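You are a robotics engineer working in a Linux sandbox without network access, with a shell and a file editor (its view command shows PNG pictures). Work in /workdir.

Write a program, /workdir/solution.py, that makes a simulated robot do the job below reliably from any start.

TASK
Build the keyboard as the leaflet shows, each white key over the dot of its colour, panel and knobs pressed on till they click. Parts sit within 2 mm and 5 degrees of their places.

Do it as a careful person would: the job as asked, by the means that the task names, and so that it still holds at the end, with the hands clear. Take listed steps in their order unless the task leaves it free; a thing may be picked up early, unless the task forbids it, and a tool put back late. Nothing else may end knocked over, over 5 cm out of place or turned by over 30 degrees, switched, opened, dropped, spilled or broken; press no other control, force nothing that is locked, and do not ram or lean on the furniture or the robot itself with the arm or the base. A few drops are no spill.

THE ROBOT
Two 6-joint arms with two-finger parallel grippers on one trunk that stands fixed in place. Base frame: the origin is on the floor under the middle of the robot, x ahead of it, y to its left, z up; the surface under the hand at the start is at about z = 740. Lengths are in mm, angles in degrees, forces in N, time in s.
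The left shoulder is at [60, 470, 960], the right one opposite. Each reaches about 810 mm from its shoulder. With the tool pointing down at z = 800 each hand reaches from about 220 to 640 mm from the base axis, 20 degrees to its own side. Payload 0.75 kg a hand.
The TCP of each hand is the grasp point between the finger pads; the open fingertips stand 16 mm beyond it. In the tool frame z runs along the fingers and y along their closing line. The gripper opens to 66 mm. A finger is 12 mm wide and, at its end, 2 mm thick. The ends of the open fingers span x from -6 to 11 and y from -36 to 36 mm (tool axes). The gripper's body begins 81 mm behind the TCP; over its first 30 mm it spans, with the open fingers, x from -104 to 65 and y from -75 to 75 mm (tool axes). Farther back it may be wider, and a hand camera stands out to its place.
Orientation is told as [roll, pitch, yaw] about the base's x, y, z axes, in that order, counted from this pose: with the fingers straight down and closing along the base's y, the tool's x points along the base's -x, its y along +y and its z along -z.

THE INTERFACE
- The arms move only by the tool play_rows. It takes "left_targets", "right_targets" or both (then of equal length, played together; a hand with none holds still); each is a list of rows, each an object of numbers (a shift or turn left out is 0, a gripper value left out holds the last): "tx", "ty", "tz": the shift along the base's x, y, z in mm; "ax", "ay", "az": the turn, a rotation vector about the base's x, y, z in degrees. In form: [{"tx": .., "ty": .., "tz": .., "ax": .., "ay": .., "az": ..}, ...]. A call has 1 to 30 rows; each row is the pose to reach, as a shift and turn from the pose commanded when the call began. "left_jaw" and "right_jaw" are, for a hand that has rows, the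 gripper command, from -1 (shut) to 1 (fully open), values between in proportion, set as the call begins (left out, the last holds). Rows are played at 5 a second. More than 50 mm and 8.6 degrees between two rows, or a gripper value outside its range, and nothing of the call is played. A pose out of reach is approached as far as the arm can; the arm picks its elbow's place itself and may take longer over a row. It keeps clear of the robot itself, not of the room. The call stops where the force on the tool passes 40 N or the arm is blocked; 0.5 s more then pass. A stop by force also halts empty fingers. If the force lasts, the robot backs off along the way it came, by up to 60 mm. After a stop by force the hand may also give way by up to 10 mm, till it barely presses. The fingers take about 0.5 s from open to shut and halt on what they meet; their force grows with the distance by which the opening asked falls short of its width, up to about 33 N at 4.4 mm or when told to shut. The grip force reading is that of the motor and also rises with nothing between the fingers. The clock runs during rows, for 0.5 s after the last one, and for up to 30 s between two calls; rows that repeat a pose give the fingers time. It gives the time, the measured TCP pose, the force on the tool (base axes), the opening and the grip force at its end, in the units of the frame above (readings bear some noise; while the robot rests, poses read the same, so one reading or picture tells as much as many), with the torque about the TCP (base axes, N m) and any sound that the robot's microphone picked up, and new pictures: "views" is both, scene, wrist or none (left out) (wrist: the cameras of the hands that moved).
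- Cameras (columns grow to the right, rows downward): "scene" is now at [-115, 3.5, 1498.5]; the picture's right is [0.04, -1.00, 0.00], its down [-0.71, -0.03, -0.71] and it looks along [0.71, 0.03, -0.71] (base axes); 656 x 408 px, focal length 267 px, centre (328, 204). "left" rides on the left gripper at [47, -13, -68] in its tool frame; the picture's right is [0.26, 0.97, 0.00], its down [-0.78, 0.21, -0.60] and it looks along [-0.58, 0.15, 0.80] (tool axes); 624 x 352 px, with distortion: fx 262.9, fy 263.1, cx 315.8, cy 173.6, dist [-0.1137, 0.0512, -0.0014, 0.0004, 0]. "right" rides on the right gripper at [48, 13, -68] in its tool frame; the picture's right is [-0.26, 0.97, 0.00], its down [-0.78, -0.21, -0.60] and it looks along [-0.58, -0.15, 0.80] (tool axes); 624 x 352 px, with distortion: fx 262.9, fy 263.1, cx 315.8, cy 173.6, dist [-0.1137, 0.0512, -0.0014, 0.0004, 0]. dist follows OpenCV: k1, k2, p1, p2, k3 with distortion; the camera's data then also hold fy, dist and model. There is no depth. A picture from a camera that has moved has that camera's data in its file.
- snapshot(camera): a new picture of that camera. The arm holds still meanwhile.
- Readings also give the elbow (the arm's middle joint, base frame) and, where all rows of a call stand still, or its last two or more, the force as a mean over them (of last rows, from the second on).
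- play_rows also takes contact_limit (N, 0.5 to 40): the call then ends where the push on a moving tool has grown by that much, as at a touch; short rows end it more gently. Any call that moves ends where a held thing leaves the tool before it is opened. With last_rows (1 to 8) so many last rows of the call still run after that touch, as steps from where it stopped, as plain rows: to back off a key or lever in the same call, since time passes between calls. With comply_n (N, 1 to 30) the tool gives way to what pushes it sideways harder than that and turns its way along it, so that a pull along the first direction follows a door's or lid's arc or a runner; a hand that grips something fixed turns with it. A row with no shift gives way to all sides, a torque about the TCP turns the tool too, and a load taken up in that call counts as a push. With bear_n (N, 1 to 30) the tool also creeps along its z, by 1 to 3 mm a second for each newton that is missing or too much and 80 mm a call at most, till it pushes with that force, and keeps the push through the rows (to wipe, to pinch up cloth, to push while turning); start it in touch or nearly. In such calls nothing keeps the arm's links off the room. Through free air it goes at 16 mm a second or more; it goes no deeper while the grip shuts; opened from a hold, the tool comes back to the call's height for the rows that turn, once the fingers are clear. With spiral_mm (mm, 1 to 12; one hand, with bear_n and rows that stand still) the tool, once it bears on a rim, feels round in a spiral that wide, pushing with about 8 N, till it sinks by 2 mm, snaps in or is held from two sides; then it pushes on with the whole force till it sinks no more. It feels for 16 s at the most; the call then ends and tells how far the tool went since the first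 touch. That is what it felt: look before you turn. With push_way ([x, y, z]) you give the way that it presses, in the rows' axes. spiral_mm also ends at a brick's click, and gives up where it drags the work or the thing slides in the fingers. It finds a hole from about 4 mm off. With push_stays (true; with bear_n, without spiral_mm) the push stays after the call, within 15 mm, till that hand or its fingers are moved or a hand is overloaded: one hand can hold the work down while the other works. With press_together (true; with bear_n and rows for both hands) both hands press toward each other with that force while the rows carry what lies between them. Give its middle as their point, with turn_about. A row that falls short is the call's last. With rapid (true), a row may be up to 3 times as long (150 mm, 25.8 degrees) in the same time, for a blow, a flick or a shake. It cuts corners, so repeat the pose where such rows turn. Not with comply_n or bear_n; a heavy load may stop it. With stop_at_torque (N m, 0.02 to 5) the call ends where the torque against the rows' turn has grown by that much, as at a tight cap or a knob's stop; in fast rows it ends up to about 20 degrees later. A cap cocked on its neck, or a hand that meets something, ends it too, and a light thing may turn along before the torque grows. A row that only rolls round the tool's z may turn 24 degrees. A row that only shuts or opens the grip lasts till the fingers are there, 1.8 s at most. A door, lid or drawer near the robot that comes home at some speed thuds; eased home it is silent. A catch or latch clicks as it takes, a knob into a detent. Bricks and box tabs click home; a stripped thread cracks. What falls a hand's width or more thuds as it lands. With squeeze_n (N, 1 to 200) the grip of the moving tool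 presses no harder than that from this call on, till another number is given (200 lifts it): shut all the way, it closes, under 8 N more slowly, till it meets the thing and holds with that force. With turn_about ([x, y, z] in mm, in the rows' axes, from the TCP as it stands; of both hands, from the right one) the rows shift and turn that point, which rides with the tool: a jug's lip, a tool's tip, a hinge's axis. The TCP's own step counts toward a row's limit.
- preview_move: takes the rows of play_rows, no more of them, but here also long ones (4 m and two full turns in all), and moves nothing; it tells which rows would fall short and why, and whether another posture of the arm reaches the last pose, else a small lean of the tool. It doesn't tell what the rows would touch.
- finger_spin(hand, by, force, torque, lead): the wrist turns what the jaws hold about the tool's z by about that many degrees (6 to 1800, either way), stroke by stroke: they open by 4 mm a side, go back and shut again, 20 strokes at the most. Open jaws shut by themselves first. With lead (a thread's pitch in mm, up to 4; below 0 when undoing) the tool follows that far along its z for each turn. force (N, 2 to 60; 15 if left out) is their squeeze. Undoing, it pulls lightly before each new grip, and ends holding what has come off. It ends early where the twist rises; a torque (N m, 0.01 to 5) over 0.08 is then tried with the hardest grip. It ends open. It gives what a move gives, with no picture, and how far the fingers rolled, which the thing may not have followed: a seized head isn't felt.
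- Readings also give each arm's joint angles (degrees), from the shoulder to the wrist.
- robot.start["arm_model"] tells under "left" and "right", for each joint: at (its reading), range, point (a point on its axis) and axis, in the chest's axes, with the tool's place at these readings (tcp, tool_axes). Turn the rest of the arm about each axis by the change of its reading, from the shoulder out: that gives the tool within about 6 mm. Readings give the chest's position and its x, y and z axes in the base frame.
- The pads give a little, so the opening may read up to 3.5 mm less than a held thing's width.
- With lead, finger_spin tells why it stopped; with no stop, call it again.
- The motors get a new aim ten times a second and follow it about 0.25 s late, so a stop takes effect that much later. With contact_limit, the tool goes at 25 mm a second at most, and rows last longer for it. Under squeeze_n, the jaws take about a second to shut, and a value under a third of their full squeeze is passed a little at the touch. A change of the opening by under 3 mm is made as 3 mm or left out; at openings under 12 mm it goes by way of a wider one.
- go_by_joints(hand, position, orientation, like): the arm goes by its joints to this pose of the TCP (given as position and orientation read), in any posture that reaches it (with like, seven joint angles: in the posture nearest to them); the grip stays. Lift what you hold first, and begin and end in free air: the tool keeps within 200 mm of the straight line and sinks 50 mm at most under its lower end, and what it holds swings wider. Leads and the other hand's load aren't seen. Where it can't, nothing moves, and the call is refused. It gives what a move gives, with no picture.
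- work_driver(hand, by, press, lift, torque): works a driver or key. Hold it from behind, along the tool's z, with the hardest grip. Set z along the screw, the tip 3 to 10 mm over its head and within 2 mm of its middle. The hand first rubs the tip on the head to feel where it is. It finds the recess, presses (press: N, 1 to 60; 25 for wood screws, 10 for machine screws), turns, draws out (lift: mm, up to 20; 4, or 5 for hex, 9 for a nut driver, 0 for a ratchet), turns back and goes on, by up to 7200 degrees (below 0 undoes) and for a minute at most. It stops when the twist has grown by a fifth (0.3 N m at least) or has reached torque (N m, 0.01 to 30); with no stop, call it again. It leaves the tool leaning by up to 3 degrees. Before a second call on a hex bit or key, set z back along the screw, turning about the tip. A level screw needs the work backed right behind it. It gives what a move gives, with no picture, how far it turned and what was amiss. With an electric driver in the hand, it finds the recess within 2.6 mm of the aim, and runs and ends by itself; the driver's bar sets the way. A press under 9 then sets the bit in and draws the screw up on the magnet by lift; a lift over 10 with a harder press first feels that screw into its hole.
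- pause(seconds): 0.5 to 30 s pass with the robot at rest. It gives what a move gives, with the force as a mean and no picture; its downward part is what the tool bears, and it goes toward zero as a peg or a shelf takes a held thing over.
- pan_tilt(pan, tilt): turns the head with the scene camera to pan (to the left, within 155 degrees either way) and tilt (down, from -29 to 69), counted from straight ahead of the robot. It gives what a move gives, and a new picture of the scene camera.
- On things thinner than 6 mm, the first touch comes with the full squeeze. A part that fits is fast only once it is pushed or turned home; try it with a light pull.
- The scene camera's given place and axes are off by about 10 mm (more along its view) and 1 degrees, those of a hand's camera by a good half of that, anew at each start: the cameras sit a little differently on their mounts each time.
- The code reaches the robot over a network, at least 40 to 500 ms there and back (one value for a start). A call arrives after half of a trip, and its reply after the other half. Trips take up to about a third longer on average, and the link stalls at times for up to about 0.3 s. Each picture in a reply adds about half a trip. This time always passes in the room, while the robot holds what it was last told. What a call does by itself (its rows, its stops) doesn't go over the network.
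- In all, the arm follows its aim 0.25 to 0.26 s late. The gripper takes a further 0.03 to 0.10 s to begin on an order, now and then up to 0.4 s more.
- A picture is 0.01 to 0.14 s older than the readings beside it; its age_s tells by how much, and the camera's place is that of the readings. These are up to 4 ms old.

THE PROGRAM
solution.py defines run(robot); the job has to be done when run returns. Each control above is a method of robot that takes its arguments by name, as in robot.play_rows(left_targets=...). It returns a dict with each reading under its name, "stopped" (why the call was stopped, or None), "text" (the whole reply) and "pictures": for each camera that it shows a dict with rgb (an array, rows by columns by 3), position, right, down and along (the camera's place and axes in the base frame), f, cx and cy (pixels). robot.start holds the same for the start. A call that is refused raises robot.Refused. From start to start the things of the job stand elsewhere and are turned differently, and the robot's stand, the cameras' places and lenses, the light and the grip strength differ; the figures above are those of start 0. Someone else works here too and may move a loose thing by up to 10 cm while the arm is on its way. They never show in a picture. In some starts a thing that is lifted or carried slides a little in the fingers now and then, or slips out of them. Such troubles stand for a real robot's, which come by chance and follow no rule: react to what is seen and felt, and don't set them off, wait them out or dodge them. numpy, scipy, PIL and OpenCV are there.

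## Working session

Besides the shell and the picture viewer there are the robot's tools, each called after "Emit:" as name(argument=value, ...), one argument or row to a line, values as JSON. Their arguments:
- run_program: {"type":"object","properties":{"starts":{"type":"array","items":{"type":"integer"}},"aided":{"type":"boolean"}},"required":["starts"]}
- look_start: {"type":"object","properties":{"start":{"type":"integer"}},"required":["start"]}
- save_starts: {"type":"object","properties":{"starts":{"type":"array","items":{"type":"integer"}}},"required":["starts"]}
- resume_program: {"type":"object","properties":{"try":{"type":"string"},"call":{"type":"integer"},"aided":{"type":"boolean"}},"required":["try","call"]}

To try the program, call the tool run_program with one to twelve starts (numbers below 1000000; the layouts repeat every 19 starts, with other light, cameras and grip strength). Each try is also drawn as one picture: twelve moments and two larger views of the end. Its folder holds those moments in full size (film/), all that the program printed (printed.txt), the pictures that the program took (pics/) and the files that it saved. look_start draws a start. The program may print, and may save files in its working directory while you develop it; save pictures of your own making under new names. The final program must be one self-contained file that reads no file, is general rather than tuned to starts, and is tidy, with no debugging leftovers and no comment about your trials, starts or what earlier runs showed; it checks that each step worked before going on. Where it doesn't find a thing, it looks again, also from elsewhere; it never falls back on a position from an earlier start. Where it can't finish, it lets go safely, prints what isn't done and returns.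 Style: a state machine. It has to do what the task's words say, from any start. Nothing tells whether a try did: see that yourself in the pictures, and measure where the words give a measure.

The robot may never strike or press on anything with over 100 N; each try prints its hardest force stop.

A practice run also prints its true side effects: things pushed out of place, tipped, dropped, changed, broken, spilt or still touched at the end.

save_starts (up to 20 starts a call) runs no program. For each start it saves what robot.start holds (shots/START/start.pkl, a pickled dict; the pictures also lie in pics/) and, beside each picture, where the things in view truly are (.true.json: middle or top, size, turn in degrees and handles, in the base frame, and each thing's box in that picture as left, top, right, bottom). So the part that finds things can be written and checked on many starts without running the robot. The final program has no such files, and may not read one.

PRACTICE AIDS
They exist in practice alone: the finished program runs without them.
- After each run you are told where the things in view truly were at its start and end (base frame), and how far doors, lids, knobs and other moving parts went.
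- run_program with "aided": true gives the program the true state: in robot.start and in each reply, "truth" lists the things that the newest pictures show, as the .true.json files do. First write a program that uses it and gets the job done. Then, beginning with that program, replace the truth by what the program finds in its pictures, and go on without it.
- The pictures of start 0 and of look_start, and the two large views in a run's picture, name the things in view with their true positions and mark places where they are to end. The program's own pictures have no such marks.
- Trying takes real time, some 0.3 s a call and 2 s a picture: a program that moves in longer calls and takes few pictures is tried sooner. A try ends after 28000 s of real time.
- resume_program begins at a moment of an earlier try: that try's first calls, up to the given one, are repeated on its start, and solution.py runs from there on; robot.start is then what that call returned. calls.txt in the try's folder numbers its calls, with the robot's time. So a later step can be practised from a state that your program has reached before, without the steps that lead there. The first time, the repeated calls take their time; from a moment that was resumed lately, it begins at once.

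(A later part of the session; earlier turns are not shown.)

```bash
cd /workdir; cat src/70_planning.py
```

```text
# ---------------------------------------------------------------- grips and plans

class Step:
    """One part of the leaflet and its place. Heights count from there.

    From `entry` down the part must be in line with its place; at `meet` its holes meet their pins.
    """

    def __init__(self, name, shape, place, entry, meet, yaws=(0,), pressed=False):
        self.name, self.shape, self.entry, self.meet, self.pressed = name, shape, entry, meet, pressed
        self.slots = np.array([shift(*place) @ turn('z', yaw) for yaw in yaws])


STEPS = [Step('contact strip', STRIP, (73, 0, 0), 15, 8),
         *[Step(f'{colour} key', key, (20, y, RAIL_Z), 17, PIN_Z - RAIL_Z) for colour, key, y in
           zip(('red', 'orange', 'yellow', 'green', 'teal', 'blue', 'purple', 'pink'), WHITE_KEYS, FRONT_PINS)],
         *[Step(f'black key {k + 1}', BLACK_KEY, (44, y, RAIL_Z), 17, PIN_Z - RAIL_Z) for k, y in enumerate(BLACK_PINS)],
         Step('wheel', WHEEL, (33.7, 122.3, 22.5), 26, 9, (0, 180)),
         Step('panel', PANEL, (128, 0, DECK_Z), 22, 20.2, pressed=True),
         *[Step(f'knob {k + 1}', KNOB, (128, y, 35.5), 13.5, 11.8, range(0, 360, 15), True) for k, y in enumerate(SHAFTS)]]

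PRESS_POINTS = {PANEL: [(2, 30), (2, -30)]}


def seating(shape, pose):
    """How far a part with this pose in its slot's frame is off sideways, and how high its highest end stands."""
    reach = np.array([[-0.4], [0.4]]) * (shape.high - shape.low) * longest(shape) * (shape not in SPIN_AXIS)
    moves = apply(pose, shape.middle + reach) - shape.middle - reach
    return norm(moves[:, :2]).max(), moves[:, 2].max()


# Stretches that can be pinched: their axes, the places along x, their extent in y and z.
STRETCHES = {BLACK_KEY: [(SAME, (4, 16, 28, 38), -5.6, 5.6, 0, 26.8), (SAME, (58,), -5.9, 5.9, 0, 15.8)],
             STRIP: [(turn('z', 90), (-70, -45, -22, 0, 22, 45, 70), -6.9, 6.9, 0, 5.9)],
             PANEL: [(turn('z', 90), (-75, -50, -25, 0, 24, 50, 75), -17.3, 36.7, 0, 7.7)],
             KNOB: [(turn('z', yaw), (0,), -9.6, 9.6, 0, 15.6) for yaw in range(0, 180, 15)],
             WHEEL: [(SAME, (0,), -6.7, 6.7, -19.8, 19.8)],
             **{key: [(SAME, (-22, -8, 4), -11, 11, 0, 15.7),
                      (SAME, (26, 39, 52, 66, 80), *key.solids[1].corners[[0, 2], 1], 0, 15.7)] for key in WHITE_KEYS}}
# Grips that show the part and its pins to the camera: places, camera sides, least, best and greatest lean.
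FITTING = {BLACK_KEY: ((28,), (180,), 12, 30, 42), STRIP: ((-22, 0, 22), (0, 180), -15, 5, 30),
           PANEL: ((-75, -25, 0, 24), (0, 180), -15, 22, 42), KNOB: ((0,), (0, 180), 0, 25, 42),
           WHEEL: ((0,), (0, 180), -30, 22, 42), **{key: ((52,), (180,), 22, 32, 42) for key in WHITE_KEYS}}
LEANS = (-40, -30, -15, 0, 12, 22, 28, 33, 38, 42)
SKEWED = 40.0
GRIP = np.dtype([('pose', float, (4, 4)), ('site', float, (4, 4)), ('width', float), ('opening', float),
                 ('cost', float), ('fitting', float)])
# The greatest turns about the upright and about the part's length, for parts that lie too far off for a square grip.
SKEWS = {STRIP: (25, 28), PANEL: (18, 5), KNOB: (0, 25), WHEEL: (25, 15), **{key: (56, 38) for key in (BLACK_KEY, *WHITE_KEYS)}}
STANDS = {STRIP: Shape([box(-32, 32, y - 5, y + 5, -9, -2) for y in (-60, 60)], step=99),
          PANEL: Shape([box(-44, 24, y - 5, y + 5, -9, -2) for y in (-60, 60)], step=99),
          WHEEL: Shape([box(-16, 16, -15, 15, -22, 5)], step=99)}
PINS = Shape([box(x - 1.7, x + 1.7, y - 1.7, y + 1.7, 0, PIN_Z) for x, ys in
              ((20, FRONT_PINS), (44, BLACK_PINS), (102, REAR_PINS + BLACK_PINS)) for y in ys], step=99)
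HAND = hand_points(0)
HAND_SPREADING = hand_points(1) - HAND
HAND_MARGIN = np.clip((8 - HAND[:, 2]) * 0.09, 0, 8)


def hands(tools, widths, which=slice(None)):
    """The points of the hand at many poses and openings."""
    points = HAND[which] + np.reshape(widths, (-1, 1, 1)) * HAND_SPREADING[which]
    return points @ tools[:, :3, :3].transpose(0, 2, 1) + tools[:, None, :3, 3]


def apart(poses, pose):
    return norm((poses - pose)[:, :3].reshape(-1, 12) * np.tile((50, 50, 50, 1), 3))


def stretch_grips(shape, index, roll, random=None):
    """Ways to pinch a stretch that lies rolled by some angle: the square ones, or skewed ones drawn at random.

    A grip's site has its y across the pinch and its z toward the hand.
    """
    axes, places, *extent = STRETCHES[shape][index]
    fit_places, fit_sides, least, best, greatest = FITTING[shape]
    corners = apply(turn('x', -roll), box(0, 1, *extent).corners)
    (_, y0, z0), (_, y1, z1) = corners.min(0), corners.max(0)
    full, skewed = min(9.5, z1 - z0 - 0.6), random is not None
    if skewed:
        (most_yaw, most_tilt), beyond = SKEWS[shape], 3 * (shape not in SPIN_AXIS)
        x, side, lean, yaw, tilt, depth = random.uniform((places[0] - beyond, 0, -50, -most_yaw, -most_tilt, min(5, full)),
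                                                         (places[-1] + beyond, 360, 50, most_yaw, most_tilt, full),
                                                         (12000 // len(STRETCHES[shape]), 6)).T
        side = side // 180 * 180
    else:
        x, side, lean, yaw, tilt, depth = np.array(list(itertools.product(places, (0, 180), LEANS, [0], [0], [full]))).T
    fitting = np.isin(x, fit_places) & np.isin(side, fit_sides) & (least <= lean) & (lean <= greatest) & (roll == 0)
    depth = np.where(fitting & (shape in WHITE_KEYS), 6.5, depth)
    grips = np.zeros(len(x), GRIP)
    site, pose = np.tile(SAME, (2, len(x), 1, 1))
    site[:, 0, 3], site[:, 1, 3], site[:, 2, 3] = x, (y0 + y1) / 2, z1 - depth / 2
    pose[:, :3, :3] = Rotation.from_euler('XZY', np.c_[tilt, yaw + side, lean + 180], degrees=True).as_matrix()
    pose[:, 2, 3] = 4.85 * np.abs(pose[:, 2, 0]) - depth / 2
    grips['site'] = axes @ turn('x', roll) @ site
    grips['pose'] = grips['site'] @ pose @ shift(*np.negative(TIP))
    grips['width'] = y1 - y0
    slant = 14 * np.abs(pose[:, 0, 1]) + 6 * np.abs(pose[:, 2, 1])
    grips['opening'] = np.minimum((y1 - y0 + slant) / np.abs(pose[:, 1, 1]) + 13, OPEN)
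    off_balance = np.abs(x - apply(inv(axes), shape.middle)[0] + 8 * (shape in WHITE_KEYS) + 4 * (shape is BLACK_KEY)) / 45
    grips['cost'] = off_balance + np.abs(lean - 12) / 70 + SKEWED * skewed + np.hypot(yaw, tilt) / 9 + (full - depth) / 2
    grips['fitting'] = np.where(fitting, off_balance + np.abs(lean - best) / 30, np.inf)
    return grips


def straddling(shape, grips):
    """Those grips whose open fingers are clear of the part."""
    return grips[[shape.depth(hands(grip['pose'][None], grip['opening'] - 2, HAND[:, 2] > -8)).max() < -0.5 for grip in grips]]


@functools.cache
def square_grips(shape, index, roll):
    return straddling(shape, stretch_grips(shape, index, roll))


def upward(shape, pose):
    """The stretches and their rolls that face up in this pose."""
    ways = {(index, roll): (pose @ stretch[0] @ turn('x', roll))[2, 2]
            for index, stretch in enumerate(STRETCHES[shape]) for roll in (0, 90, 180, -90)}
    return [way for way in ways if ways[way] > max(ways.values()) - 0.05]


def grips_from_above(shape, pose):
    return np.concatenate([square_grips(shape, *way) for way in upward(shape, pose)])


class Relief:
    """The heights of all that stands on the table, save one thing, in the case's frame."""

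    def __init__(self, bench, but=None):
        self.into = shift(300, 750) @ inv(bench.case)
        self.heights = np.full((1500, 700), -99, np.float32)
        loose = [thing for thing in bench.things if thing is not but]
        stands = bench.stands + [(STANDS[thing.shape], thing.pose) for thing in bench.things if thing.on_stand]
        for items, margin in (([(shape, bench.case) for shape in (CASE, PINS, *bench.fitted)], 0),
                              ([(thing.shape, thing.pose) for thing in loose] + stands, 2)):
            layer = np.full_like(self.heights, -99)
            solids = [apply(self.into @ pose, solid.corners) for shape, pose in items for solid in shape.solids]
            for corners in sorted(solids, key=lambda corners: corners[:, 2].max()):
                fill_hull(layer, corners[:, :2], float(corners[:, 2].max() + margin))
            self.heights = np.maximum(self.heights, cv2.dilate(layer, np.ones((2 * margin + 1,) * 2)))
        self.heights[:, 545:] = np.maximum(self.heights[:, 545:], 1.7 * np.arange(155) - 20)

    def room(self, points, floor=-99.0):
        """How far points lie above what is under them."""
        points = apply(self.into, points)
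        column, row = (np.clip(np.round(points[..., k]), 0, size).astype(int) for k, size in ((0, 699), (1, 1499)))
        return points[..., 2] - np.maximum(self.heights[row, column], floor)

    def cost(self, arm, tools, widths, floor):
        """The strain of each pose; infinite where it is out of reach or the hand touches something as it opens or shuts."""
        costs = arm.strain(tools)
        for width in widths:
            index = np.flatnonzero(np.isfinite(costs))
            for part in np.array_split(index, len(index) // 500 + 1):
                room = self.room(hands(tools[part], np.broadcast_to(width, len(tools))[part]), floor)
                costs[part] += np.where(room.min(1) > 0, 0.25 * (HAND_MARGIN - room).max(1).clip(0), np.inf)
        return costs


STAGES = np.array([shift(x, y, MAT_LEVEL) @ turn('z', yaw) for x in range(-90, 190, 22)
                   for y in range(-310, 370, 28) for yaw in range(-180, 180, 15)])
RANDOM_TURNS = np.array([frame((0, 0, 0), axes) for axes in Rotation.random(700, random_state=0).as_matrix()])


class Planner:
    """Finds how a thing gets to its place: at once, by way of a spot on the mat, or through the other hand."""

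    def __init__(self, arms, bench, step, thing):
        self.arms, self.bench, self.step, self.thing, self.shape = arms, bench, step, thing, thing.shape
        self.relief = Relief(bench, thing)
        self.upright = grips_from_above(self.shape, SAME)
        self.spots = self.favourite = self.tool = None

    def placings(self, arm, poses, widths):
        """For each grip: the cost of fitting the part with it, the slot, and the lowest height at which it can let go."""
        best = np.full((len(poses), 3), np.inf)
        for height in np.arange(1.5, max(self.step.meet - 3.4, 2), 0.5):
            for k, slot in enumerate(self.step.slots):
                tools = self.bench.case @ slot @ shift(z=height) @ poses
                costs = self.relief.cost(arm, tools, (widths, np.minimum(widths + 7, OPEN)), MAT_LEVEL) + height / 10 + 0.3 * (k > 0)
                better = costs < best[:, 0]
                best[better] = np.c_[costs, np.full((len(poses), 2), (k, height))][better]
            if np.isfinite(best[:, 0]).all() or self.shape is KNOB:
                break
        return best

    def fitting(self):
        """Each arm with the grips in which it can fit the part, and their costs."""
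        found = []
        for arm in self.arms:
            grips = self.upright[np.isfinite(self.upright['fitting'])]
            grips['cost'] = grips['fitting'] + self.placings(arm, grips['pose'], grips['width'])[:, 0]
            found.append((arm, grips[np.isfinite(grips['cost'])]))
        return found

    def picks(self, arm, grips):
        """Those grips in which the arm can take the thing where it lies, the cheapest first."""
        floor = min(apply(inv(self.bench.case) @ self.thing.pose, self.shape.corners)[:, 2].min(), MAT_LEVEL) + 0.5
        narrow = grips[grips['opening'] < OPEN]
        narrow['opening'] -= 5
        narrow['cost'] += 0.7
        grips = np.concatenate([grips, narrow])
        tools = self.thing.pose @ grips['pose']
        grips['cost'] += self.relief.cost(arm, tools, (grips['opening'], grips['width']), floor)
        for failed in self.bench.failed:
            grips['cost'] += 1.0 * (apart(tools, failed) < 6)
        if self.favourite is not None:
            grips['cost'] += np.minimum(apart(tools, self.tool) / 40, 1) if arm is self.favourite else 2
        return straddling(self.shape, np.sort(grips[np.isfinite(grips['cost'])], order='cost')[:400])

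    def skewed_picks(self):
        picks, random = [np.zeros(0, GRIP)] * 2, np.random.default_rng(0)
        for _ in range(25):
            grips = np.concatenate([stretch_grips(self.shape, *way, random) for way in upward(self.shape, self.thing.pose)])
            picks = [np.concatenate([old, self.picks(arm, grips[np.isfinite(arm.strain(self.thing.pose @ grips['pose']))])])
                     for arm, old in zip(self.arms, picks)]
            if sum(map(len, picks)) > 100:
                break
        return [np.sort(grips, order='cost') for grips in picks]

    def free_spots(self, axes):
        """Poses with these axes in which the part lies on the mat, well clear of everything."""
        rest = resting(self.shape, axes, 0, 0, 0)
        low, high = (f(apply(rest, self.shape.corners), 0) + margin for f, margin in ((np.min, -9), (np.max, 9)))
        outline = np.array([(x, y, 0) for x in np.linspace(low[0], high[0], int((high - low)[0] / 12) + 2)
                            for y in np.linspace(low[1], high[1], int((high - low)[1] / 12) + 2)])
        points = outline @ STAGES[:, :3, :3].transpose(0, 2, 1) + STAGES[:, None, :3, 3]
        on_mat = ((points[..., :2] > (-122, -350)) & (points[..., :2] < (220, 395))).all((1, 2))
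        free = self.relief.room(apply(self.bench.case, points[on_mat])).min(1) > 0
        return self.bench.case @ STAGES[on_mat][free] @ rest

    def good_spots(self):
        """Spots from which the upright part can go straight to its place, and the costs of that."""
        if self.spots is None:
            spots = self.free_spots(SAME)[::24 if self.shape is KNOB else 1]
            spots = spots[spots[:, 1, 1] > 0.1] if self.shape is STRIP else spots
            costs = np.full(len(spots), np.inf)
            for arm, grips in self.fitting:
                for grip in np.sort(grips, order='cost')[::len(grips) // 8 + 1]:
                    costs = np.minimum(costs, grip['cost'] + self.relief.cost(
                        arm, spots @ grip['pose'], [grip['opening'] + 6], MAT_LEVEL))
            slot = apply(self.bench.case, self.step.slots[0, :3, 3])
            costs += norm(spots[:, :3, 3] - slot) / 400
            self.spots = spots[np.isfinite(costs)], costs[np.isfinite(costs)]
        return self.spots

    def staging(self, arm, pose, width, spots, costs):
        """The cost and the spot for laying the part down from this grip."""
        costs = costs + arm.strain(spots @ pose) + np.abs(arm.solve(spots @ pose) - arm.solve(self.thing.pose @ pose)).max(1) / 250
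        order = np.argsort(costs)[:min(np.isfinite(costs).sum(), 60)]
        order = order[np.isfinite(self.relief.cost(arm, spots[order] @ pose, [min(width + 12, OPEN)], MAT_LEVEL - 1))]
        return (costs[order[0]], spots[order[0]]) if len(order) else (np.inf, None)

    def hand_over(self, giver, pose, width):
        """The cost, the part's pose and the other hand's grip for passing the part on from this grip."""
        taker, best = self.arms[1 - self.arms.index(giver)], (np.inf, None, None)
        grips = self.upright[(self.upright['pose'][:, :3, 2] @ pose[:3, 2] < 0.3) & (self.upright['cost'] < 1.6)]
        gaps = cKDTree(hands(pose[None], width + 10)[0]).query(hands(grips['pose'], grips['opening']))[0]
        grips = grips[(gaps > 4 + 2.5 * HAND_MARGIN).all(1)]
        poses = np.concatenate([shift(x, y, TRAVEL_Z + 55) @ RANDOM_TURNS @ shift(*-self.shape.middle)
                                for x, y in ((330, -60), (330, 60), (400, 0))])

        def comfort(arm, tools):
            return arm.strain(tools, 30) + 2 * np.clip(tools[:, 2, 2] + 0.5, 0, None) + np.where(arm.sign * tools[:, 1, 2] > 0.2, 0, np.inf)

        giving = comfort(giver, poses @ pose)
        poses, giving = poses[np.isfinite(giving)], giving[np.isfinite(giving)]
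        for grip in np.sort(grips, order='cost')[:12 * bool(len(poses))]:
            costs = giving + comfort(taker, poses @ grip['pose']) + grip['cost']
            k = np.argmin(costs)
            if costs[k] < best[0] and np.isfinite(self.staging(taker, grip['pose'], grip['width'], *self.any_spots(SAME))[0]):
                best = costs[k], poses[k], grip
        return best

    def any_spots(self, axes):
        """All free spots, those in the open and near the middle first."""
        spots = self.free_spots(axes)[::5]
        crowd = [-self.relief.room(apply(spot, np.c_[circle(*self.shape.middle[:2], 70, 16), np.zeros(16)]), MAT_LEVEL).clip(-20, 0).mean()
                 for spot in spots]
        return spots, np.array(crowd) / 5 + np.abs(spots[:, 1, 3]) / 300

    def first_grip(self, favourite=None, tool=None):
        """The cost, the arm and the grip with which to take the thing up. An arm that is at a pose already is favoured."""
        self.favourite, self.tool, level = favourite, tool, self.thing.pose[2, 2] > 0.7
        offers = []
        if level and self.thing.sure:
            offers = [(picks[0]['cost'], arm, picks[0]) for arm, grips in self.fitting for picks in [self.picks(arm, grips)] if len(picks)]
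        if offers:
            return min(offers, key=lambda offer: offer[0])
        picks = [self.picks(arm, grips_from_above(self.shape, self.thing.pose)) for arm in self.arms]
        ways = [(30, lambda arm, grip: 5 + self.staging(arm, grip['pose'], grip['width'], *self.good_spots())[0])] * int(level)
        ways += [(6, lambda arm, grip: 15 + self.hand_over(arm, grip['pose'], grip['width'])[0])]
        if not any(map(len, picks)):
            picks, ways = self.skewed_picks(), []
        for count, way in ways + [(1, lambda arm, grip: 25)]:
            offers = [(grip['cost'] + way(arm, grip), arm, grip) for arm, grips in zip(self.arms, picks)
                      for grip in [*grips[:count], *grips[count::len(grips) // count + 1]]]
            best = min(offers, key=lambda offer: offer[0], default=(np.inf, None, None))
            if np.isfinite(best[0]):
                break
        return best
```

```bash
cd /workdir; cat src/80_builder.py
```

```text
# ---------------------------------------------------------------- the state machine

LOOK_AXES = np.array([turn('z', yaw) @ turn('x', roll) @ hand_axes(0, lean) for yaw in range(-180, 180, 15)
                      for roll in (-26, -13, 0, 13, 26) for lean in (-15, 0, 13, 27, 42)])
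CASE_SIGHTS = ((-150, 40, 210), (-90, 10, 190), (0, -10, 190), (-30, 20, 230), (-120, 45, 150), (150, 40, 170))
SURVEY = [(-75, 0), (-50, -165), (-50, -290), (-30, -410), (130, -410), (130, -290), (140, -165), (190, 10),
          (150, 215), (130, 335), (120, 460), (-50, 460), (-50, 335), (-60, 200)]
PECKS = [(0, 0), (0, 0), (0.9, 0), (-0.9, 0), (0, 0.9), (0, -0.9), (1.5, 0.7), (-1.5, -0.7), (-1.5, 0.7), (1.5, -0.7)]


class Load:
    """A part in the fingers. `held` is its pose in the tool's frame."""

    def __init__(self, thing, grip, tool):
        self.shape, self.sure, self.site, self.width = thing.shape, thing.sure, grip['site'], grip['width']
        self.fits, self.skewed = np.isfinite(grip['fitting']) and grip['cost'] < SKEWED, grip['cost'] >= SKEWED
        self.about_site = self.shape.moved(inv(self.site))
        seen = inv(tool) @ thing.pose @ self.site
        square = Rotation.align_vectors([(0, np.sign(seen[1, 1]), 0)], [seen[:3, 1]])[0].as_matrix()
        self.guesses = [frame(seen[:3, 3] * (1, 0, 1), square @ seen[:3, :3])] + [seen @ shift(y=-seen[1, 3] * seen[1, 1])] * int(self.skewed)
        self.held = self.guesses[0] @ inv(self.site)

    def measure(self, view, tool):
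        """Finds how the part sits in the fingers, whether as it was taken or slid. Tells how sure that is."""
        sights, turning = [(view, self.about_site, ())], 1 - 0.7 * (self.shape is KNOB)
        firm = np.array([2, 0.5, 0.6, 0.3, 1.5 * turning, 0.8]) * (1 + 2 * self.skewed)
        loose = np.array([8, 0.6, 2.5, 0.4, 8 * turning, 1]) * (1 + 2 * self.skewed)
        hold = firm * ((1, 1, 0.15, 0.3, 0.04, 1) if self.shape in (STRIP, WHEEL) and not self.skewed else 1)
        best = max((best_fit(sights, tool @ guess, hold, hold * 0.6, 6) for guess in self.guesses), key=lambda fit: fit.merit)
        if best.share < 0.75 or best.ends < 0.6:
            slid = best_fit(sights, tool @ self.guesses[0], loose, loose * 0.6, 16)
            if slid.merit > 1.2 * best.merit and slid.share > 0.45:
                best, self.guesses = slid, [inv(tool) @ slid.pose]
        if best.share > 0.35:
            self.held = inv(tool) @ best.pose @ inv(self.site)
        return best.share


class Builder:
    """Each state does one thing, checks it, and returns the state that follows."""

    def __init__(self, robot):
        self.robot, self.steps = robot, list(STEPS)
        self.arms = [Arm(robot, side) for side in ('left', 'right')]
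        self.arm, self.random = self.arms[1], np.random.default_rng(0)
        self.bench = self.case = self.thing = self.grip = self.plan = self.search = None
        self.tries = self.pecks = self.stops = 0
        self.clicked = False

    def run(self):
        state = self.calibrate
        while state is not None:
            try:
                state = state()
            except (Blocked, self.robot.Refused) as trouble:
                print('stopped:', trouble)
                self.stops += 1
                state = self.back_off if self.stops < 8 else self.give_up if self.stops < 12 else None

    @property
    def step(self):
        return self.steps[0]

    def use(self, arm):
        self.arms[1 - self.arms.index(arm)].park()
        self.arm = arm

    def look(self, target, distance, slant=5.0, along=None, arm=None, near=None, whim=0.0):
        """A view of a point from about that far and that slant, and across a given line."""
        relief, offers = Relief(self.bench), []
        for other in self.arms if arm is None else [arm]:
            tools, rays = other.looking(target, distance, LOOK_AXES)
            costs = relief.cost(other, tools, [OPEN], 35) + np.abs(np.degrees(np.arccos(-rays[:, 2])) - slant) / 12
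            costs += np.abs(other.solve(tools) - (other.joints if near is None else near)).max(1) / 100 + 0.5 * (other is not self.arm)
            costs += whim * self.random.random(len(costs))
            if along is not None:
                costs += 2 * np.abs(tools[:, :3, 1] @ along) + 3 * np.abs(rays @ along)
            offers.append((costs.min(), other, tools[costs.argmin()]))
        cost, arm, tool = min(offers, key=lambda offer: offer[0])
        if np.isinf(cost):
            return self.look(target, distance + 40, slant, along) if distance < 450 else self.arm.view()
        self.use(arm)
        arm.travel(tool, width=OPEN, rest=2, views='wrist')
        return arm.view()

    # -------- getting ready

    def calibrate(self):
        """Finds the case, and from it and the fingers how the cameras and joints really stand."""
        for arm in self.arms:
            arm.park()
        for pan, tilt in ((0, 48), (-20, 42), (20, 42), (0, 35)):
            picture = self.robot.pan_tilt(pan=pan, tilt=tilt)['pictures']['scene']
            case = spot_case(View(picture, frame(picture['position'], np.c_[picture['right'], picture['down'], picture['along']])))
            if case is not None:
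                break
        else:
            return self.give_up
        calibration = Calibration(self.arms, case)
        for arm in self.arms:
            self.use(arm)
            if not (self.find_mount(arm, case[0, 3] + 64) and self.sight_case(arm, calibration) >= 4):
                return self.give_up
        self.bench = Bench(calibration.case)
        return self.survey

    def find_mount(self, arm, x):
        for y in (330, 200, 420):
            spot = np.array([x, -y * arm.sign, MAT_Z])
            axes = hand_axes(heading(spot - arm.shoulder) - 90 * arm.sign, 10)
            arm.travel(arm.looking(spot, 230, axes)[0], width=OPEN, views='wrist')
            views = [arm.view()]
            for width in (42, 22):
                arm.grip(width, 3, views='wrist')
                views.append(arm.view())
            if fit_mount(arm, views):
                return True
        return False

    def sight_case(self, arm, calibration):
        """Looks at the case from several postures. Tells in how many it was found."""
        count = 0
        for k, (yaw, lean, distance) in enumerate(CASE_SIGHTS * 2):
            if k >= len(CASE_SIGHTS) <= count + 1:
                break
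            middle = apply(calibration.case, (64, 23, 15))
            way = heading(middle - arm.shoulder)
            tools = np.array([arm.looking(middle, distance + 40 * (k >= len(CASE_SIGHTS)), turn('z', way) @ turn('y', -back)
                                          @ hand_axes(yaw * arm.sign, lean))[0] for back in range(0, 50, 4)])
            tools = tools[arm.strain(tools, 20) < 1]
            if len(tools):
                arm.travel(tools[0], width=OPEN, rest=2, views='wrist')
                view = arm.view()
                fit = fit_case_from_afar(view, calibration.case)
                if fit.share > 0.45:
                    calibration.add(arm, view, fit)
                    calibration.solve()
                    count += 1
        return count

    def survey(self):
        for x, y in SURVEY:
            self.bench.observe(self.look(apply(self.bench.case, (x, y, 0)), 320))
        return self.next_step

    # -------- finding and taking a part

    def next_step(self):
        self.thing, self.search, self.tries, self.stops, self.bench.failed = None, None, 0, 0, []
        return self.choose if self.steps else self.finish

    def candidates(self):
        things = [thing for thing in self.bench.things if thing.shape is self.step.shape and thing.sure]
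        return things or [thing for thing in self.bench.things if not thing.sure and self.step.shape in WHITE_KEYS]

    def choose(self):
        """Picks the part and the arm. Of like parts, one that lies awkwardly goes first, while the case is still low."""
        self.tries += 1
        if self.tries > 16:
            return self.give_up
        offers = [(*Planner(self.arms, self.bench, self.step, thing).first_grip(), thing) for thing in self.candidates()]
        offers = [offer for offer in offers if np.isfinite(offer[0])]
        if not offers:
            return self.find
        _, arm, self.grip, self.thing = min(offers, key=lambda offer: (
            offer[0] - 100 * (offer[0] > SKEWED) - 5 * offer[3].rank + 0.4 * (offer[1] is not self.arm)))
        self.use(arm)
        return self.inspect

    def places_to_search(self):
        for _ in range(2):
            if self.thing is not None:
                yield from [(self.thing.middle, 300)] * 2
            yield from [(thing.middle, 200) for thing in self.candidates()]
            yield from [(place, 200) for place in self.bench.odd_places()]
            yield from [(apply(self.bench.case, (*self.random.normal(point, 25), 0)), 280) for point in SURVEY]

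    def find(self):
        """Looks again: where the part was, at patches that nothing explains, then everywhere."""
        self.search = self.search or self.places_to_search()
        for place, distance in self.search:
            self.bench.observe(self.look(place, distance, 15, whim=2))
            if self.candidates():
                return self.choose
        return self.give_up

    def inspect(self):
        """Looks at the part from the side, then from just above the grip, and measures it in both views."""
        arm, thing = self.arm, self.thing
        along = None if thing.shape is KNOB else (thing.pose @ self.grip['site'])[:3, 0]
        side = self.look(thing.middle, max(170, 1.25 * norm(thing.shape.high - thing.shape.low)), 24, along, arm,
                         arm.solve(thing.pose @ self.grip['pose']), whim=0.3 * (self.tries - 1))
        self.bench.observe(side)
        thing = min(self.candidates(), key=lambda other: norm(other.middle - self.thing.middle), default=None)
        if thing is None or norm(thing.middle - self.thing.middle) > 15 or not self.replan(thing):
            return self.choose
        relief = Relief(self.bench)
        tools = np.array([shift(z=rise) for rise in (28, 40, 55, 70)]) @ thing.pose @ self.grip['pose']
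        hover = tools[np.argmin(relief.cost(arm, tools, [OPEN], MAT_LEVEL).clip(0, 9) + np.arange(4) * 0.7)]
        arm.travel(hover, rest=2, views='wrist')
        above = arm.view()
        if not self.bench.measure(thing, side, above):
            self.bench.observe(above)
            return self.choose
        planned = thing.pose @ self.grip['pose']
        if not self.replan(thing):
            return self.choose
        if norm(untwist(inv(planned) @ thing.pose @ self.grip['pose'])[3:]) > 12:
            arm.travel(shift(z=30) @ thing.pose @ self.grip['pose'], width=self.grip['opening'])
        return self.pick

    def replan(self, thing):
        """Plans the grip anew for a thing that was seen better. Tells whether it is still this arm's job."""
        cost, arm, self.grip = Planner(self.arms, self.bench, self.step, thing).first_grip(self.arm, self.thing.pose @ self.grip['pose'])
        self.thing = thing
        return arm is self.arm and np.isfinite(cost)

    def close_on(self, arm, thing, grip):
        """Sinks onto a thing and shuts the fingers. Tells whether they hold it."""
        up = (thing.pose @ grip['site'])[:3, 2]
        start = shift(*11 * up) @ thing.pose @ grip['pose']
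        arm.poise(start, -up, width=grip['opening'])
        arm.sink(start, 11, -up)
        load = Load(thing, grip, arm.tool)
        arm.grip(0, 5)
        if grip['width'] - 5 < arm.width < grip['width'] + (8 if load.skewed else 3):
            arm.load = load
        else:
            arm.grip(grip['opening'], 3)
        return arm.load is not None

    def pick(self):
        arm, thing = self.arm, self.thing
        self.bench.failed.append(thing.pose @ self.grip['pose'])
        if self.close_on(arm, thing, self.grip):
            self.bench.take(thing)
        arm.line(shift(*32 * (thing.pose @ self.grip['site'])[:3, 2]) @ arm.tool, 8.0, learn=0, rest=2,
                 views='wrist' if arm.load else 'none')
        if arm.load is None:
            return self.choose
        arm.load.measure(arm.view(), arm.tool)
        return self.carry

    # -------- with a part in the fingers

    def planner(self):
        load = self.arm.load
        return Planner(self.arms, self.bench, self.step, Thing(load.shape, self.arm.tool @ load.held, 1, load.sure))

    def carry(self):
        """Decides where the part goes from this grip: to its place, to a better spot, or to the other hand."""
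        arm, load = self.arm, self.arm.load
        if arm.width < load.width - 5:
            return self.lost
        planner, grip = self.planner(), inv(load.held)
        if load.fits and load.sure and load.shape is self.step.shape:
            cost, slot, release = planner.placings(arm, grip[None], np.array([load.width]))[0]
            if np.isfinite(cost):
                self.plan = self.step.slots[int(slot)], release
                return self.approach
        self.plan = planner.staging(arm, grip, load.width, *planner.good_spots())[1]
        if self.plan is not None:
            return self.stage
        upright = load.site[2, 2] > 0.7
        if not upright or not load.skewed:
            cost, *self.plan = planner.hand_over(arm, grip, load.width)
            if np.isfinite(cost):
                return self.hand_over
        self.plan = planner.staging(arm, grip, load.width, *planner.any_spots(inv(frame((0, 0, 0), load.site[:3, :3]))))[1]
        return self.give_up if self.plan is None else self.stage

    def stage(self):
        """Lays the part on the mat, to be taken again."""
        arm, load = self.arm, self.arm.load
        above = shift(z=4) @ self.plan @ inv(load.held)
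        arm.poise(above, lead=arm.route(shift(z=20) @ above))
        if arm.width < load.width - 5:
            return self.lost
        arm.sink(above, 4)
        self.let_go(arm, 12)
        self.thing = Thing(load.shape, self.plan, 0.75, load.sure, 200)
        self.bench.things.append(self.thing)
        arm.line(shift(z=30) @ arm.tool, learn=0)
        return self.choose

    def let_go(self, arm, gap):
        arm.grip(min(arm.load.width + gap, OPEN), 3)
        arm.load = None

    def hand_over(self):
        giver, taker = self.arm, self.arms[1 - self.arms.index(self.arm)]
        load, (pose, grip) = giver.load, self.plan
        giver.travel(pose @ inv(load.held), rest=2, views='wrist')
        if giver.width < load.width - 5:
            return self.lost
        load.measure(giver.view(), giver.tool)
        pose = giver.tool @ load.held
        ready = shift(*35 * (pose @ grip['site'])[:3, 2]) @ pose @ grip['pose']
        afar = ready @ shift(z=-70) if np.isfinite(taker.strain(ready @ shift(z=-70), 0)) else ready
        taker.follow(taker.route(afar) + taker.straight(afar, ready, 15.0), rest=2, width=OPEN * 0.7, views='wrist')
        view = taker.view()
        giver.mask_fingers(view)
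        fit = best_fit([(view, load.shape, ())], pose, (3, 3, 3, 2, 2, 2), (2, 2, 2, 1, 1, 1), 10)
        if not self.close_on(taker, Thing(load.shape, fit.pose if fit.share > 0.4 else pose, 1, load.sure, square=False), grip):
            taker.line(ready)
            taker.line(afar)
            taker.park()
            self.tries += 2
            return self.carry if self.tries < 16 else self.give_up
        self.let_go(giver, 12)
        giver.line(giver.tool @ shift(z=-70))
        self.use(taker)
        taker.grip(0, 1, views='wrist')
        taker.load.fits = False
        taker.load.measure(taker.view(), taker.tool)
        return self.carry

    def lost(self):
        """The part has left the fingers: it is looked for under the hand and along the way."""
        self.thing = Thing(self.arm.load.shape, shift(*self.arm.tool[:2, 3], MAT_Z), 0)
        self.arm.load, self.search = None, None
        return self.find

    # -------- fitting a part

    def goal(self, height, aside=(0, 0)):
        return self.case @ shift(*aside) @ self.plan[0] @ shift(z=height) @ inv(self.arm.load.held)

    def sight(self):
        """Measures the held part and the case in one picture. Tells whether both were found."""
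        arm, view = self.arm, self.arm.view()
        share = arm.load.measure(view, arm.tool)
        case = self.bench.fit_case(view, self.case, [(arm.load.shape, arm.tool @ arm.load.held)])
        self.case = self.case if case is None else case
        return share > 0.35 and case is not None

    def approach(self):
        arm, self.case, self.pecks = self.arm, self.bench.case, 0
        arm.travel(self.goal(self.step.entry + 10), rest=2, views='wrist')
        if arm.width < arm.load.width - 5:
            return self.lost
        self.sight()
        return self.peck

    def peck(self):
        """Lowers the part onto its pins; the depth that it reaches tells whether they went in."""
        arm, step, load = self.arm, self.step, self.arm.load
        cost, _, release = self.planner().placings(arm, inv(load.held)[None], np.array([load.width]))[0]
        if np.isinf(cost) or self.pecks == len(PECKS):
            load.fits = False
            return self.carry
        goal = self.goal(step.entry, PECKS[self.pecks])
        arm.poise(goal)
        arm.sink(goal, step.entry - release, views='wrist')
        self.pecks += 1
        if arm.width < load.width - 5:
            return self.lost
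        self.sight()
        aside, rise = seating(step.shape, inv(self.case @ self.plan[0]) @ arm.tool @ load.held)
        if rise < step.meet - 2 and aside < 2:
            return self.release
        arm.line(shift(z=step.entry - rise + 12) @ arm.tool, 6.0, learn=0)
        return self.peck

    def release(self):
        arm, self.clicked = self.arm, False
        if self.step.shape is KNOB:
            self.clicked = self.bear(arm, arm.tool)
        self.let_go(arm, 7)
        arm.line(shift(z=32) @ arm.tool, 8.0, learn=0)
        return self.press if self.step.shape is PANEL else self.check

    def bear(self, arm, tool):
        """Presses harder and harder till something clicks. Tells whether it did."""
        for force in (6, 12, 18, 24, 30):
            arm.press(tool, force)
            if arm.heard('click'):
                break
        clicked = arm.heard('click')
        arm.press(arm.tool, 0)
        return clicked

    def press(self):
        """Presses the part home with the shut fingertips."""
        step, slot = self.step, self.case @ self.plan[0]
        relief = Relief(self.bench)
        for x, y in PRESS_POINTS.get(step.shape, [step.shape.middle[:2]]):
            point = apply(slot, (x, y, step.shape.high[2]))
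            leans = np.array([hand_axes(yaw, lean) for yaw in range(0, 360, 15) for lean in range(0, 43, 7)])
            tools = shift(*point) @ leans @ shift(0.6, 0, -TIP[2])
            costs = [relief.cost(arm, shift(z=1) @ tools, [0], MAT_LEVEL) + 4 * (1 + tools[:, 2, 2]) + (arm is not self.arm)
                     + np.abs(arm.solve(tools) - arm.joints).max(1) / 150 + arm.solve(tools)[:, 1].clip(58) / 4 for arm in self.arms]
            which, k = np.unravel_index(np.argmin(costs), np.shape(costs))
            arm, above = self.arms[which], shift(z=step.meet) @ tools[k]
            self.use(arm)
            arm.poise(above, lead=arm.route(shift(z=20) @ above), width=0)
            arm.sink(above, step.meet)
            self.clicked = self.bear(arm, arm.tool) or self.clicked
            arm.line(shift(z=30) @ arm.tool, 8.0, learn=0)
        return self.check

    def check(self):
        """Looks whether the part sits in its place."""
        step, slot = self.step, self.plan[0]
        self.arm.grip(OPEN, 3, views='wrist')
        view = self.arm.view()
        case = self.bench.fit_case(view, self.case, [(step.shape, self.case @ slot)])
        case = self.case if case is None else case
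        fit = best_fit([(view, step.shape, self.bench.surroundings(case))], case @ slot,
                       freedom(step.shape, slot, 1.5, 4, 2, 1.5), freedom(step.shape, slot, 0.7, 2.5, 1, 0.5), 8)
        aside, rise = seating(step.shape, inv(case @ slot) @ fit.pose)
        self.verdict = fit.share, aside, rise
        self.bench.install(step.shape, slot)
        print(self.steps.pop(0).name, 'is in its place')
        return self.next_step

    # -------- ending

    def back_off(self):
        """After a stop: up and away from whatever was met."""
        arm = self.arm
        if self.bench is None:
            return self.calibrate
        if arm.load is not None and arm.width < arm.load.width - 5:
            return self.lost
        arm.line(arm.lifted(arm.tool), learn=0)
        return self.choose if arm.load is None else self.carry

    def give_up(self):
        print('not done:', ', '.join(step.name for step in self.steps))
        arm, load = self.arm, self.arm.load
        if load is not None:
            planner = self.planner()
            self.plan = planner.staging(arm, inv(load.held), load.width, *planner.any_spots(inv(frame((0, 0, 0), load.site[:3, :3]))))[1]
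            if self.plan is not None:
                self.stage()
        return self.finish

    def finish(self):
        for arm in sorted(self.arms, key=lambda arm: arm is not self.arm):
            arm.park()


def run(robot):
    Builder(robot).run()
```

```bash
cd /workdir; cat exp/dev.py exp/sub.py exp/pre.py tools/replay.py tools/ed.py tools/brief.py tools/pics.py tools/build.sh; wc exp/cals.py; ls runs tools; ls runs/017*
```

```text
# ======== development wrapper
import io, time, traceback, types, base64, zlib
NAMES=['red','orange','yellow','green','teal','blue','purple','pink']
KNOWN={'strip':STRIP,'black':BLACK_KEY,'wheel':WHEEL,'panel':PANEL,'knob':KNOB,**dict(zip(NAMES,WHITE_KEYS))}
def nm(shape): return next((k for k,v in KNOWN.items() if v is shape),'?')
REG={**KNOWN,**{'stand'+nm(k):v for k,v in STANDS.items()},**{'step%d'%i:s for i,s in enumerate(STEPS)}}
RID={id(v):k for k,v in REG.items()}
CLS={c.__name__:c for c in list(globals().values()) if isinstance(c,type) and c.__module__==Builder.__module__}
class Pk(pickle.Pickler):
    def persistent_id(self,o):
        if id(o) in RID: return ('reg',RID[id(o)])
        if isinstance(o,Spy): return ('robot',)
        if isinstance(o,types.GeneratorType): return ('none',)
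        if isinstance(o,type) and CLS.get(o.__name__) is o: return ('cls',o.__name__)
        if isinstance(o,dict) and 'pictures' in o and 'text' in o: return ('reply',)
        if isinstance(o,Shape) and getattr(o,'_src',None): return ('moved',o._src[0],o._src[1].tolist())
        if isinstance(o,View): return ('none',)
class Up(pickle.Unpickler):
    def persistent_load(self,p):
        if p[0]=='reg': return REG[p[1]]
        if p[0]=='robot': return self.robot
        if p[0]=='cls': return CLS[p[1]]
        if p[0]=='reply': return self.robot.start
        if p[0]=='moved': return REG[p[1]].moved(np.array(p[2]))
def dumps(o):
    f=io.BytesIO(); Pk(f).dump(o); return f.getvalue()
def loads(b,robot):
    u=Up(io.BytesIO(b)); u.robot=robot; return u.load()
_moved=Shape.moved
def moved(self,pose):
    o=_moved(self,pose); o._src=(RID[id(self)],pose.copy()) if id(self) in RID else None; return o
Shape.moved=moved
def slim(rep):
    s=dict(rep); s['pictures']={c:{k:v for k,v in p.items() if k!='rgb'} for c,p in rep.get('pictures',{}).items()}; return s
class Spy:
    def __init__(self,robot):
        self._r=robot; self.start=robot.start; self.Refused=robot.Refused; self.calls=[('start',{},slim(robot.start))]; self.t=robot.start['t']
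    @property
    def n(self): return len(self.calls)-1
    def __getattr__(self,name):
        f=getattr(self._r,name)
        def g(**kw):
            try: rep=f(**kw)
            except self.Refused as e:
                self.calls.append((name,kw,str(e))); raise
            self.calls.append((name,kw,slim(rep))); self.t=rep.get('t',self.t)
            odd=[l for l in rep['text'].split('\n') if any(w in l.lower() for w in ('sound','click','thud','heard','stopped','short','slid','left the'))]
            if odd: print('   !!',self.n,' | '.join(odd)[:300])
            return rep
        return g
SPY=[None]; VIEWS=[]; STATES=[]
def hook(cls,name,after,before=None):
    f=getattr(cls,name)
    def g(self,*a,**k):
        pre=before(self,*a,**k) if before else None
        r=f(self,*a,**k); after(self,r,pre,*a,**k); return r
    g.__name__=name; setattr(cls,name,g)
def fm(x,p=1): return np.array2string(np.asarray(x,float),precision=p,floatmode='fixed',separator=' ').replace('\n','')
def _v(self,r,pre):
    r.n=SPY[0].n; r.side=self.side; VIEWS.append((r.n,self.side,r.pose,self.tool,self.width))
hook(Arm,'view',_v)
hook(Load,'measure',lambda s,r,pre,view,tool,*a,**k: print('    held',view.n,'share %.2f'%r,'change',fm(untwist(inv(pre@s.site)@s.held@s.site))),lambda s,*a,**k: s.held.copy())
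hook(Bench,'fit_case',lambda s,r,pre,view,guess,*a,**k: print('    case',view.n,None if r is None else fm(untwist(inv(guess)@r),2)))
hook(Bench,'measure',lambda s,r,pre,thing,side,above: print('    measure',side.n,above.n,r,nm(thing.shape),fm(untwist(inv(pre)@thing.pose)),'at',fm(untwist(inv(s.case)@thing.pose))),lambda s,thing,*a: thing.pose.copy())
def listing(b): return ' '.join('%s%s(%.0f,%.0f q%.2f)'%(nm(t.shape),'' if t.sure else '?',*apply(inv(b.case),t.middle)[:2],t.quality) for t in b.things)
hook(Bench,'observe',lambda s,r,pre,view,*a,**k: print('    observe',view.n,view.side,'gone:',[nm(t.shape) for t in pre if not any(o.shape is t.shape and norm(o.middle-t.middle)<8 for o in s.things)],'new:',[(nm(t.shape)+'?'*(not t.sure),round(float(t.quality),2)) for t in s.things if not any(o.shape is t.shape and norm(o.middle-t.middle)<8 for o in pre)]),lambda s,*a,**k:list(s.things))
hook(Calibration,'add',lambda s,r,pre,arm,view,fit: print('    cal',view.n,arm.side,'%.2f'%fit.share))
hook(Arm,'press',lambda s,r,pre,tool,force,**k: print('    press',SPY[0].n,force,'F',s.reply[s.side+'_contact_force'],'moved',fm(apply(s.tool,TIP)-apply(tool,TIP),2),'dq',fm(s.joints-s.solve(tool),2),'cmd',fm(s.inverse(s.aim)-s.joints-s.sag(s.joints)-s.trim,2)))
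hook(Arm,'grip',lambda s,r,pre,width,*a,**k: print('    grip',SPY[0].n,'%.1f'%width,'->',s.width,s.reply[s.side+'_finger_force']))
hook(Arm,'sink',lambda s,r,pre,tool,drop=0.0,down=DOWNWARD,*a,**k: print('    sink',SPY[0].n,'drop %.1f'%drop,'miss',fm(apply(s.tool,TIP)-apply(tool,TIP)-np.multiply(down,drop),2),fm(untwist(inv(tool)@s.tool)[3:]),'q',fm(s.joints,0),'F',s.reply[s.side+'_contact_force']))
_seating=seating
def seating(shape,pose):
    r=_seating(shape,pose); print('    seating aside %.2f rise %.2f'%r,fm(untwist(pose),2)); return r
def watch(name):
    f=getattr(Builder,name)
    def g(self):
        STATES.append((name,SPY[0].n,dumps(self)))
        print('%s call %d t=%.0f cpu=%.0f'%(name.upper(),SPY[0].n,SPY[0].t,time.process_time()),self.arm.side,self.steps[0].name if self.steps else '')
        r=f(self)
        if name in ('survey',): print('   ',listing(self.bench))
        if name in ('choose','inspect') and r.__name__ in ('inspect','pick'):
            g_=self.grip; print('    ->',self.arm.side,nm(self.thing.shape),fm(untwist(inv(self.bench.case)@self.thing.pose),0),'cost %.1f fit %.1f'%(g_['cost'],g_['fitting']),'site',fm(g_['site'][:3,3]),'lean %.0f'%np.degrees(np.arccos(-(self.thing.pose@g_['pose'])[2,2])),'open %.0f'%g_['opening'])
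        if name in ('next_step',): save()
        return r
    g.__name__=name; setattr(Builder,name,g)
for _n in 'calibrate survey next_step choose find inspect pick drag carry stage hand_over lost approach peck release press check mend review back_off give_up finish'.split():
    if hasattr(Builder,_n): watch(_n)
def save():
    if type(SPY[0]._r).__name__!='Fake': pickle.dump(dict(calls=SPY[0].calls,views=VIEWS,states=STATES),open('log.pkl','wb'))
def start_key(robot): return round(robot.start['right_position'][0]+robot.start['left_position'][1])
def run(robot):
    spy=SPY[0]=Spy(robot)
    try:
        b=setup(spy) if 'setup' in globals() else None
        (b or Builder(spy)).run()
    except Exception:
        print(traceback.format_exc()); builtins.print('CRASH',traceback.format_exc()[-600:])
    finally:
        print('END call %d t=%.0f cpu=%.0f'%(spy.n,spy.t,time.process_time())); save()
def setup(robot):
    k=start_key(robot); st=CALS[min(CALS,key=lambda c:abs(c-k))][0]
    want={0:None,13:('strip','wheel','panel','knob'),14:('wheel','teal','black key 1','black key 2'),17:('panel','knob 1','pink','black'),18:('yellow','black key 3','wheel')}[st]
    b=Builder(robot)
    if want is None: return b
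    _,case,arms=precal(robot); b.arms=arms; b.arm=arms[1]
    b.steps=[s for w in want for s in STEPS if w in s.name]
    def calibrate():
        for a in b.arms: a.park()
        b.bench=Bench(case); return b.survey
    Builder.calibrate=lambda self: calibrate()
    return b
import pickle, builtins
np.set_printoptions(linewidth=200,suppress=True,precision=2)
def print(*a):
    with open('out.txt','a') as f: builtins.print(*a,file=f)
"""Offline replay: R=Run('runs/014_start0'); b,name=R.state(k); getattr(b,name)()"""
from lib import *
import builtins
exec(compile(open('/workdir/exp/dev.py').read(),'/workdir/exp/dev.py','exec'))
class Refused(Exception): pass
class End(Exception): pass
class Fake:
    replay=1; Refused=Refused
    def __init__(self,run,n): self.run,self.k=run,n; self.start=run.reply(n)
    def __getattr__(self,name):
        def g(**kw):
            self.k+=1
            if self.k>=len(self.run.calls) or self.run.calls[self.k][0]!=name: raise End()
            if isinstance(self.run.calls[self.k][2],str): raise Refused(self.run.calls[self.k][2])
            return self.run.reply(self.k)
        return g
class Run:
    def __init__(self,d):
        self.d=d if d[0]=='/' else '/workdir/runs/'+d; self.__dict__.update(pickle.load(open(self.d+'/log.pkl','rb')))
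        self.files={}
        for c in ('left','right','scene'):
            ns=[n for n,x in enumerate(self.calls) if not isinstance(x[2],str) and c in x[2]['pictures']]
            fs=sorted(glob.glob(self.d+'/pics/*_%s.png'%c),key=lambda f:int(os.path.basename(f).split('_')[0]))
            if len(ns)!=len(fs): builtins.print('pictures',c,len(ns),len(fs))
            self.files.update({(n,c):f for n,f in zip(ns,fs)})
    def reply(self,n):
        r=dict(self.calls[n][2]); r['pictures']={c:dict(p,rgb=cv2.imread(self.files[n,c])[...,::-1].copy()) for c,p in r['pictures'].items() if (n,c) in self.files}
        return r
    def state(self,call,name=None):
        nme,n,blob=[s for s in self.states if s[1]<=call and (name is None or s[0]==name)][-1]
        spy=SPY[0]=Spy(Fake(self,n)); spy.calls=self.calls[:n+1]
        return loads(blob,spy),nme
    def view(self,n):
        _,side,pose,tool,width=[v for v in self.views if v[0]==n][-1]
        v=View(self.reply(n)['pictures'][side],pose); v.n,v.side,v.tool,v.width=n,side,tool,width
        fingers=np.zeros_like(v.free)
        for hull in FINGER_HULLS:
            for points in both_fingers(hull,width): fill_hull(fingers,v.project(apply(tool,points)),1)
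        v.free[cv2.dilate(fingers,np.ones((9,9),np.uint8))>0]=0
        return v
    def after(self,n):
        nme,k,blob=next(s for s in self.states if s[1]>=n)
        return loads(blob,Spy(Fake(self,0)))
    def pic(self,n,sc=1.0,case=True,things=False,gamma=.8,crop=None,fingers=False):
        v=self.view(n); b=self.after(n); a=b.arms[v.side=='right']; items=[]
        if a.load is not None: items.append((a.load.shape,v.tool@a.load.held))
        if case and b.bench is not None:
            c=b.case if b.case is not None else b.bench.case; sur=b.bench.surroundings(c)
            items+= [(s,p,[x for x in sur if x[0] is not s]+items[:a.load is not None]) for s,p in sur]
        if things: items+=[(t.shape,t.pose) for t in b.bench.things]
        if fingers: v.free=v.inside; items.append((FingerOutline(v.width),v.tool))
        im=show(v,items,sc=sc,gamma=gamma,crop=crop); cv2.putText(im,str(n),(5,18),0,.6,(0,255,0),2); return im
import os; os.chdir('/workdir')
A,C,F,P,B,V,D,S,K='src/40_arm.py','src/50_calibration.py','src/60_finding.py','src/70_planning.py','src/80_builder.py','src/30_views.py','exp/dev.py','src/20_shapes.py','src/25_parts.py'
def sub(path,old,new,count=1):
    s=open(path).read(); assert s.count(old)>=1,(path,old); open(path,'w').write(s.replace(old,new,count))
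def cut(path,start,end,new):
    s=open(path).read(); i=s.index(start); j=s.index(end,i); open(path,'w').write(s[:i]+new+s[j:])
import sys,re
# brief.py run [from call] [to call]: compact log
t=open('/workdir/runs/%s/out.txt'%sys.argv[1]).read().split('\n'); lo=int(sys.argv[2]) if len(sys.argv)>2 else 0; hi=int(sys.argv[3]) if len(sys.argv)>3 else 10**9
full=len(sys.argv)>2; n=0; line=''
for l in t:
    m=re.match(r'([A-Z_]+) call (\d+) t=(\d+)',l)
    if m: n=int(m[2])
    if not lo<=n<=hi: continue
    if full:
        l=re.sub(r' +',' ',l).replace('[ ','[').replace(' call ',' ').replace('. ',' ').replace('.]',']'); l=re.sub(r' cpu=\d+','',l)
        if l.startswith(' grip') and 'v' not in sys.argv[-1]: l=' g '+l.split()[4]
        print(l[:200]); continue
    if m:
        if m[1]=='NEXT_STEP': print(line); line='%s t=%s %s:'%(m[2],m[3],' '.join(l.split()[6:]))
        else: line+=' '+{'CHOOSE':'c','INSPECT':'i','PICK':'p'+(l.split()+['?']*3)[5][0].upper(),'CARRY':'','APPROACH':'a','PECK':'k','RELEASE':'r','CHECK':'ch'}.get(m[1],m[1]+'@'+m[2])
    elif 'seating' in l: line+='(%.1f,%.1f)'%(float(l.split()[2]),float(l.split()[4]))
    elif '!!' in l: line+=' <'+l.strip()[3:70]+'>'
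    elif l and l[0]!=' ' and 'in its place' not in l: line+=' ['+l[:90]+']'
print(re.sub(' +',' ',line))
from replay import *
# pics.py run n1,n2 [scale] [cols] [flags t=things f=fingers n=no case] [crop l,t,r,b]
a=sys.argv; R=Run(a[1]); fl=a[5] if len(a)>5 else ''
montage([R.pic(int(n),float(a[3]) if len(a)>3 else 1.0,'n' not in fl,'t' in fl,.55 if 'g' in fl else .8,eval(a[6]) if len(a)>6 else None,'f' in fl) for n in a[2].split(',')],int(a[4]) if len(a)>4 else 3)
#!/bin/bash
# build.sh [experiment file]: joins src (and an experiment) into solution.py
cd /workdir; cat src/*.py $1 > solution.py; python3 -m py_compile solution.py && wc -l solution.py
  25  526 5796 exp/cals.py
runs:
002_start1
003_start0
004_start0
005_start13
006_start0
007_start0
008_start0
008_start1
008_start2
008_start3
009_start0
010_start0
010_start13
010_start14
010_start17
010_start18
010_start9
011_start0
011_start13
011_start14
011_start17
011_start18
012_start0
013_start0
013_start14
013_start18
014_start0
014_start13
014_start14
014_start17
014_start18
015_start0
015_start13
015_start14
015_start17
015_start18
016_start0
016_start13
016_start14
017_start0
017_start13
017_start14
017_start17
017_start18

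tools:
ba0.py
ba1.py
ba2.py
base.py
brief.py
build.sh
data.py
det.py
det2.py
ed.py
edge.py
fing.py
fing2.py
fing3.py
fing4.py
kin0.py
lib.py
pfit.py
pics.py
plan.py
rect.py
rectavg.py
replay.py
t.py
t2.py
tab.py
tab2.py
up.py
runs/017_start0:
calls.txt
film
film.png
log.pkl
out.txt
pics
printed.txt
solution.py

runs/017_start13:
calls.txt
film
film.png
log.pkl
out.txt
pics
printed.txt
solution.py

runs/017_start14:
calls.txt
film
film.png
log.pkl
out.txt
pics
printed.txt
solution.py

runs/017_start17:
calls.txt
film
film.png
log.pkl
out.txt
pics
printed.txt
solution.py

runs/017_start18:
calls.txt
film
film.png
log.pkl
out.txt
pics
printed.txt
solution.py
```

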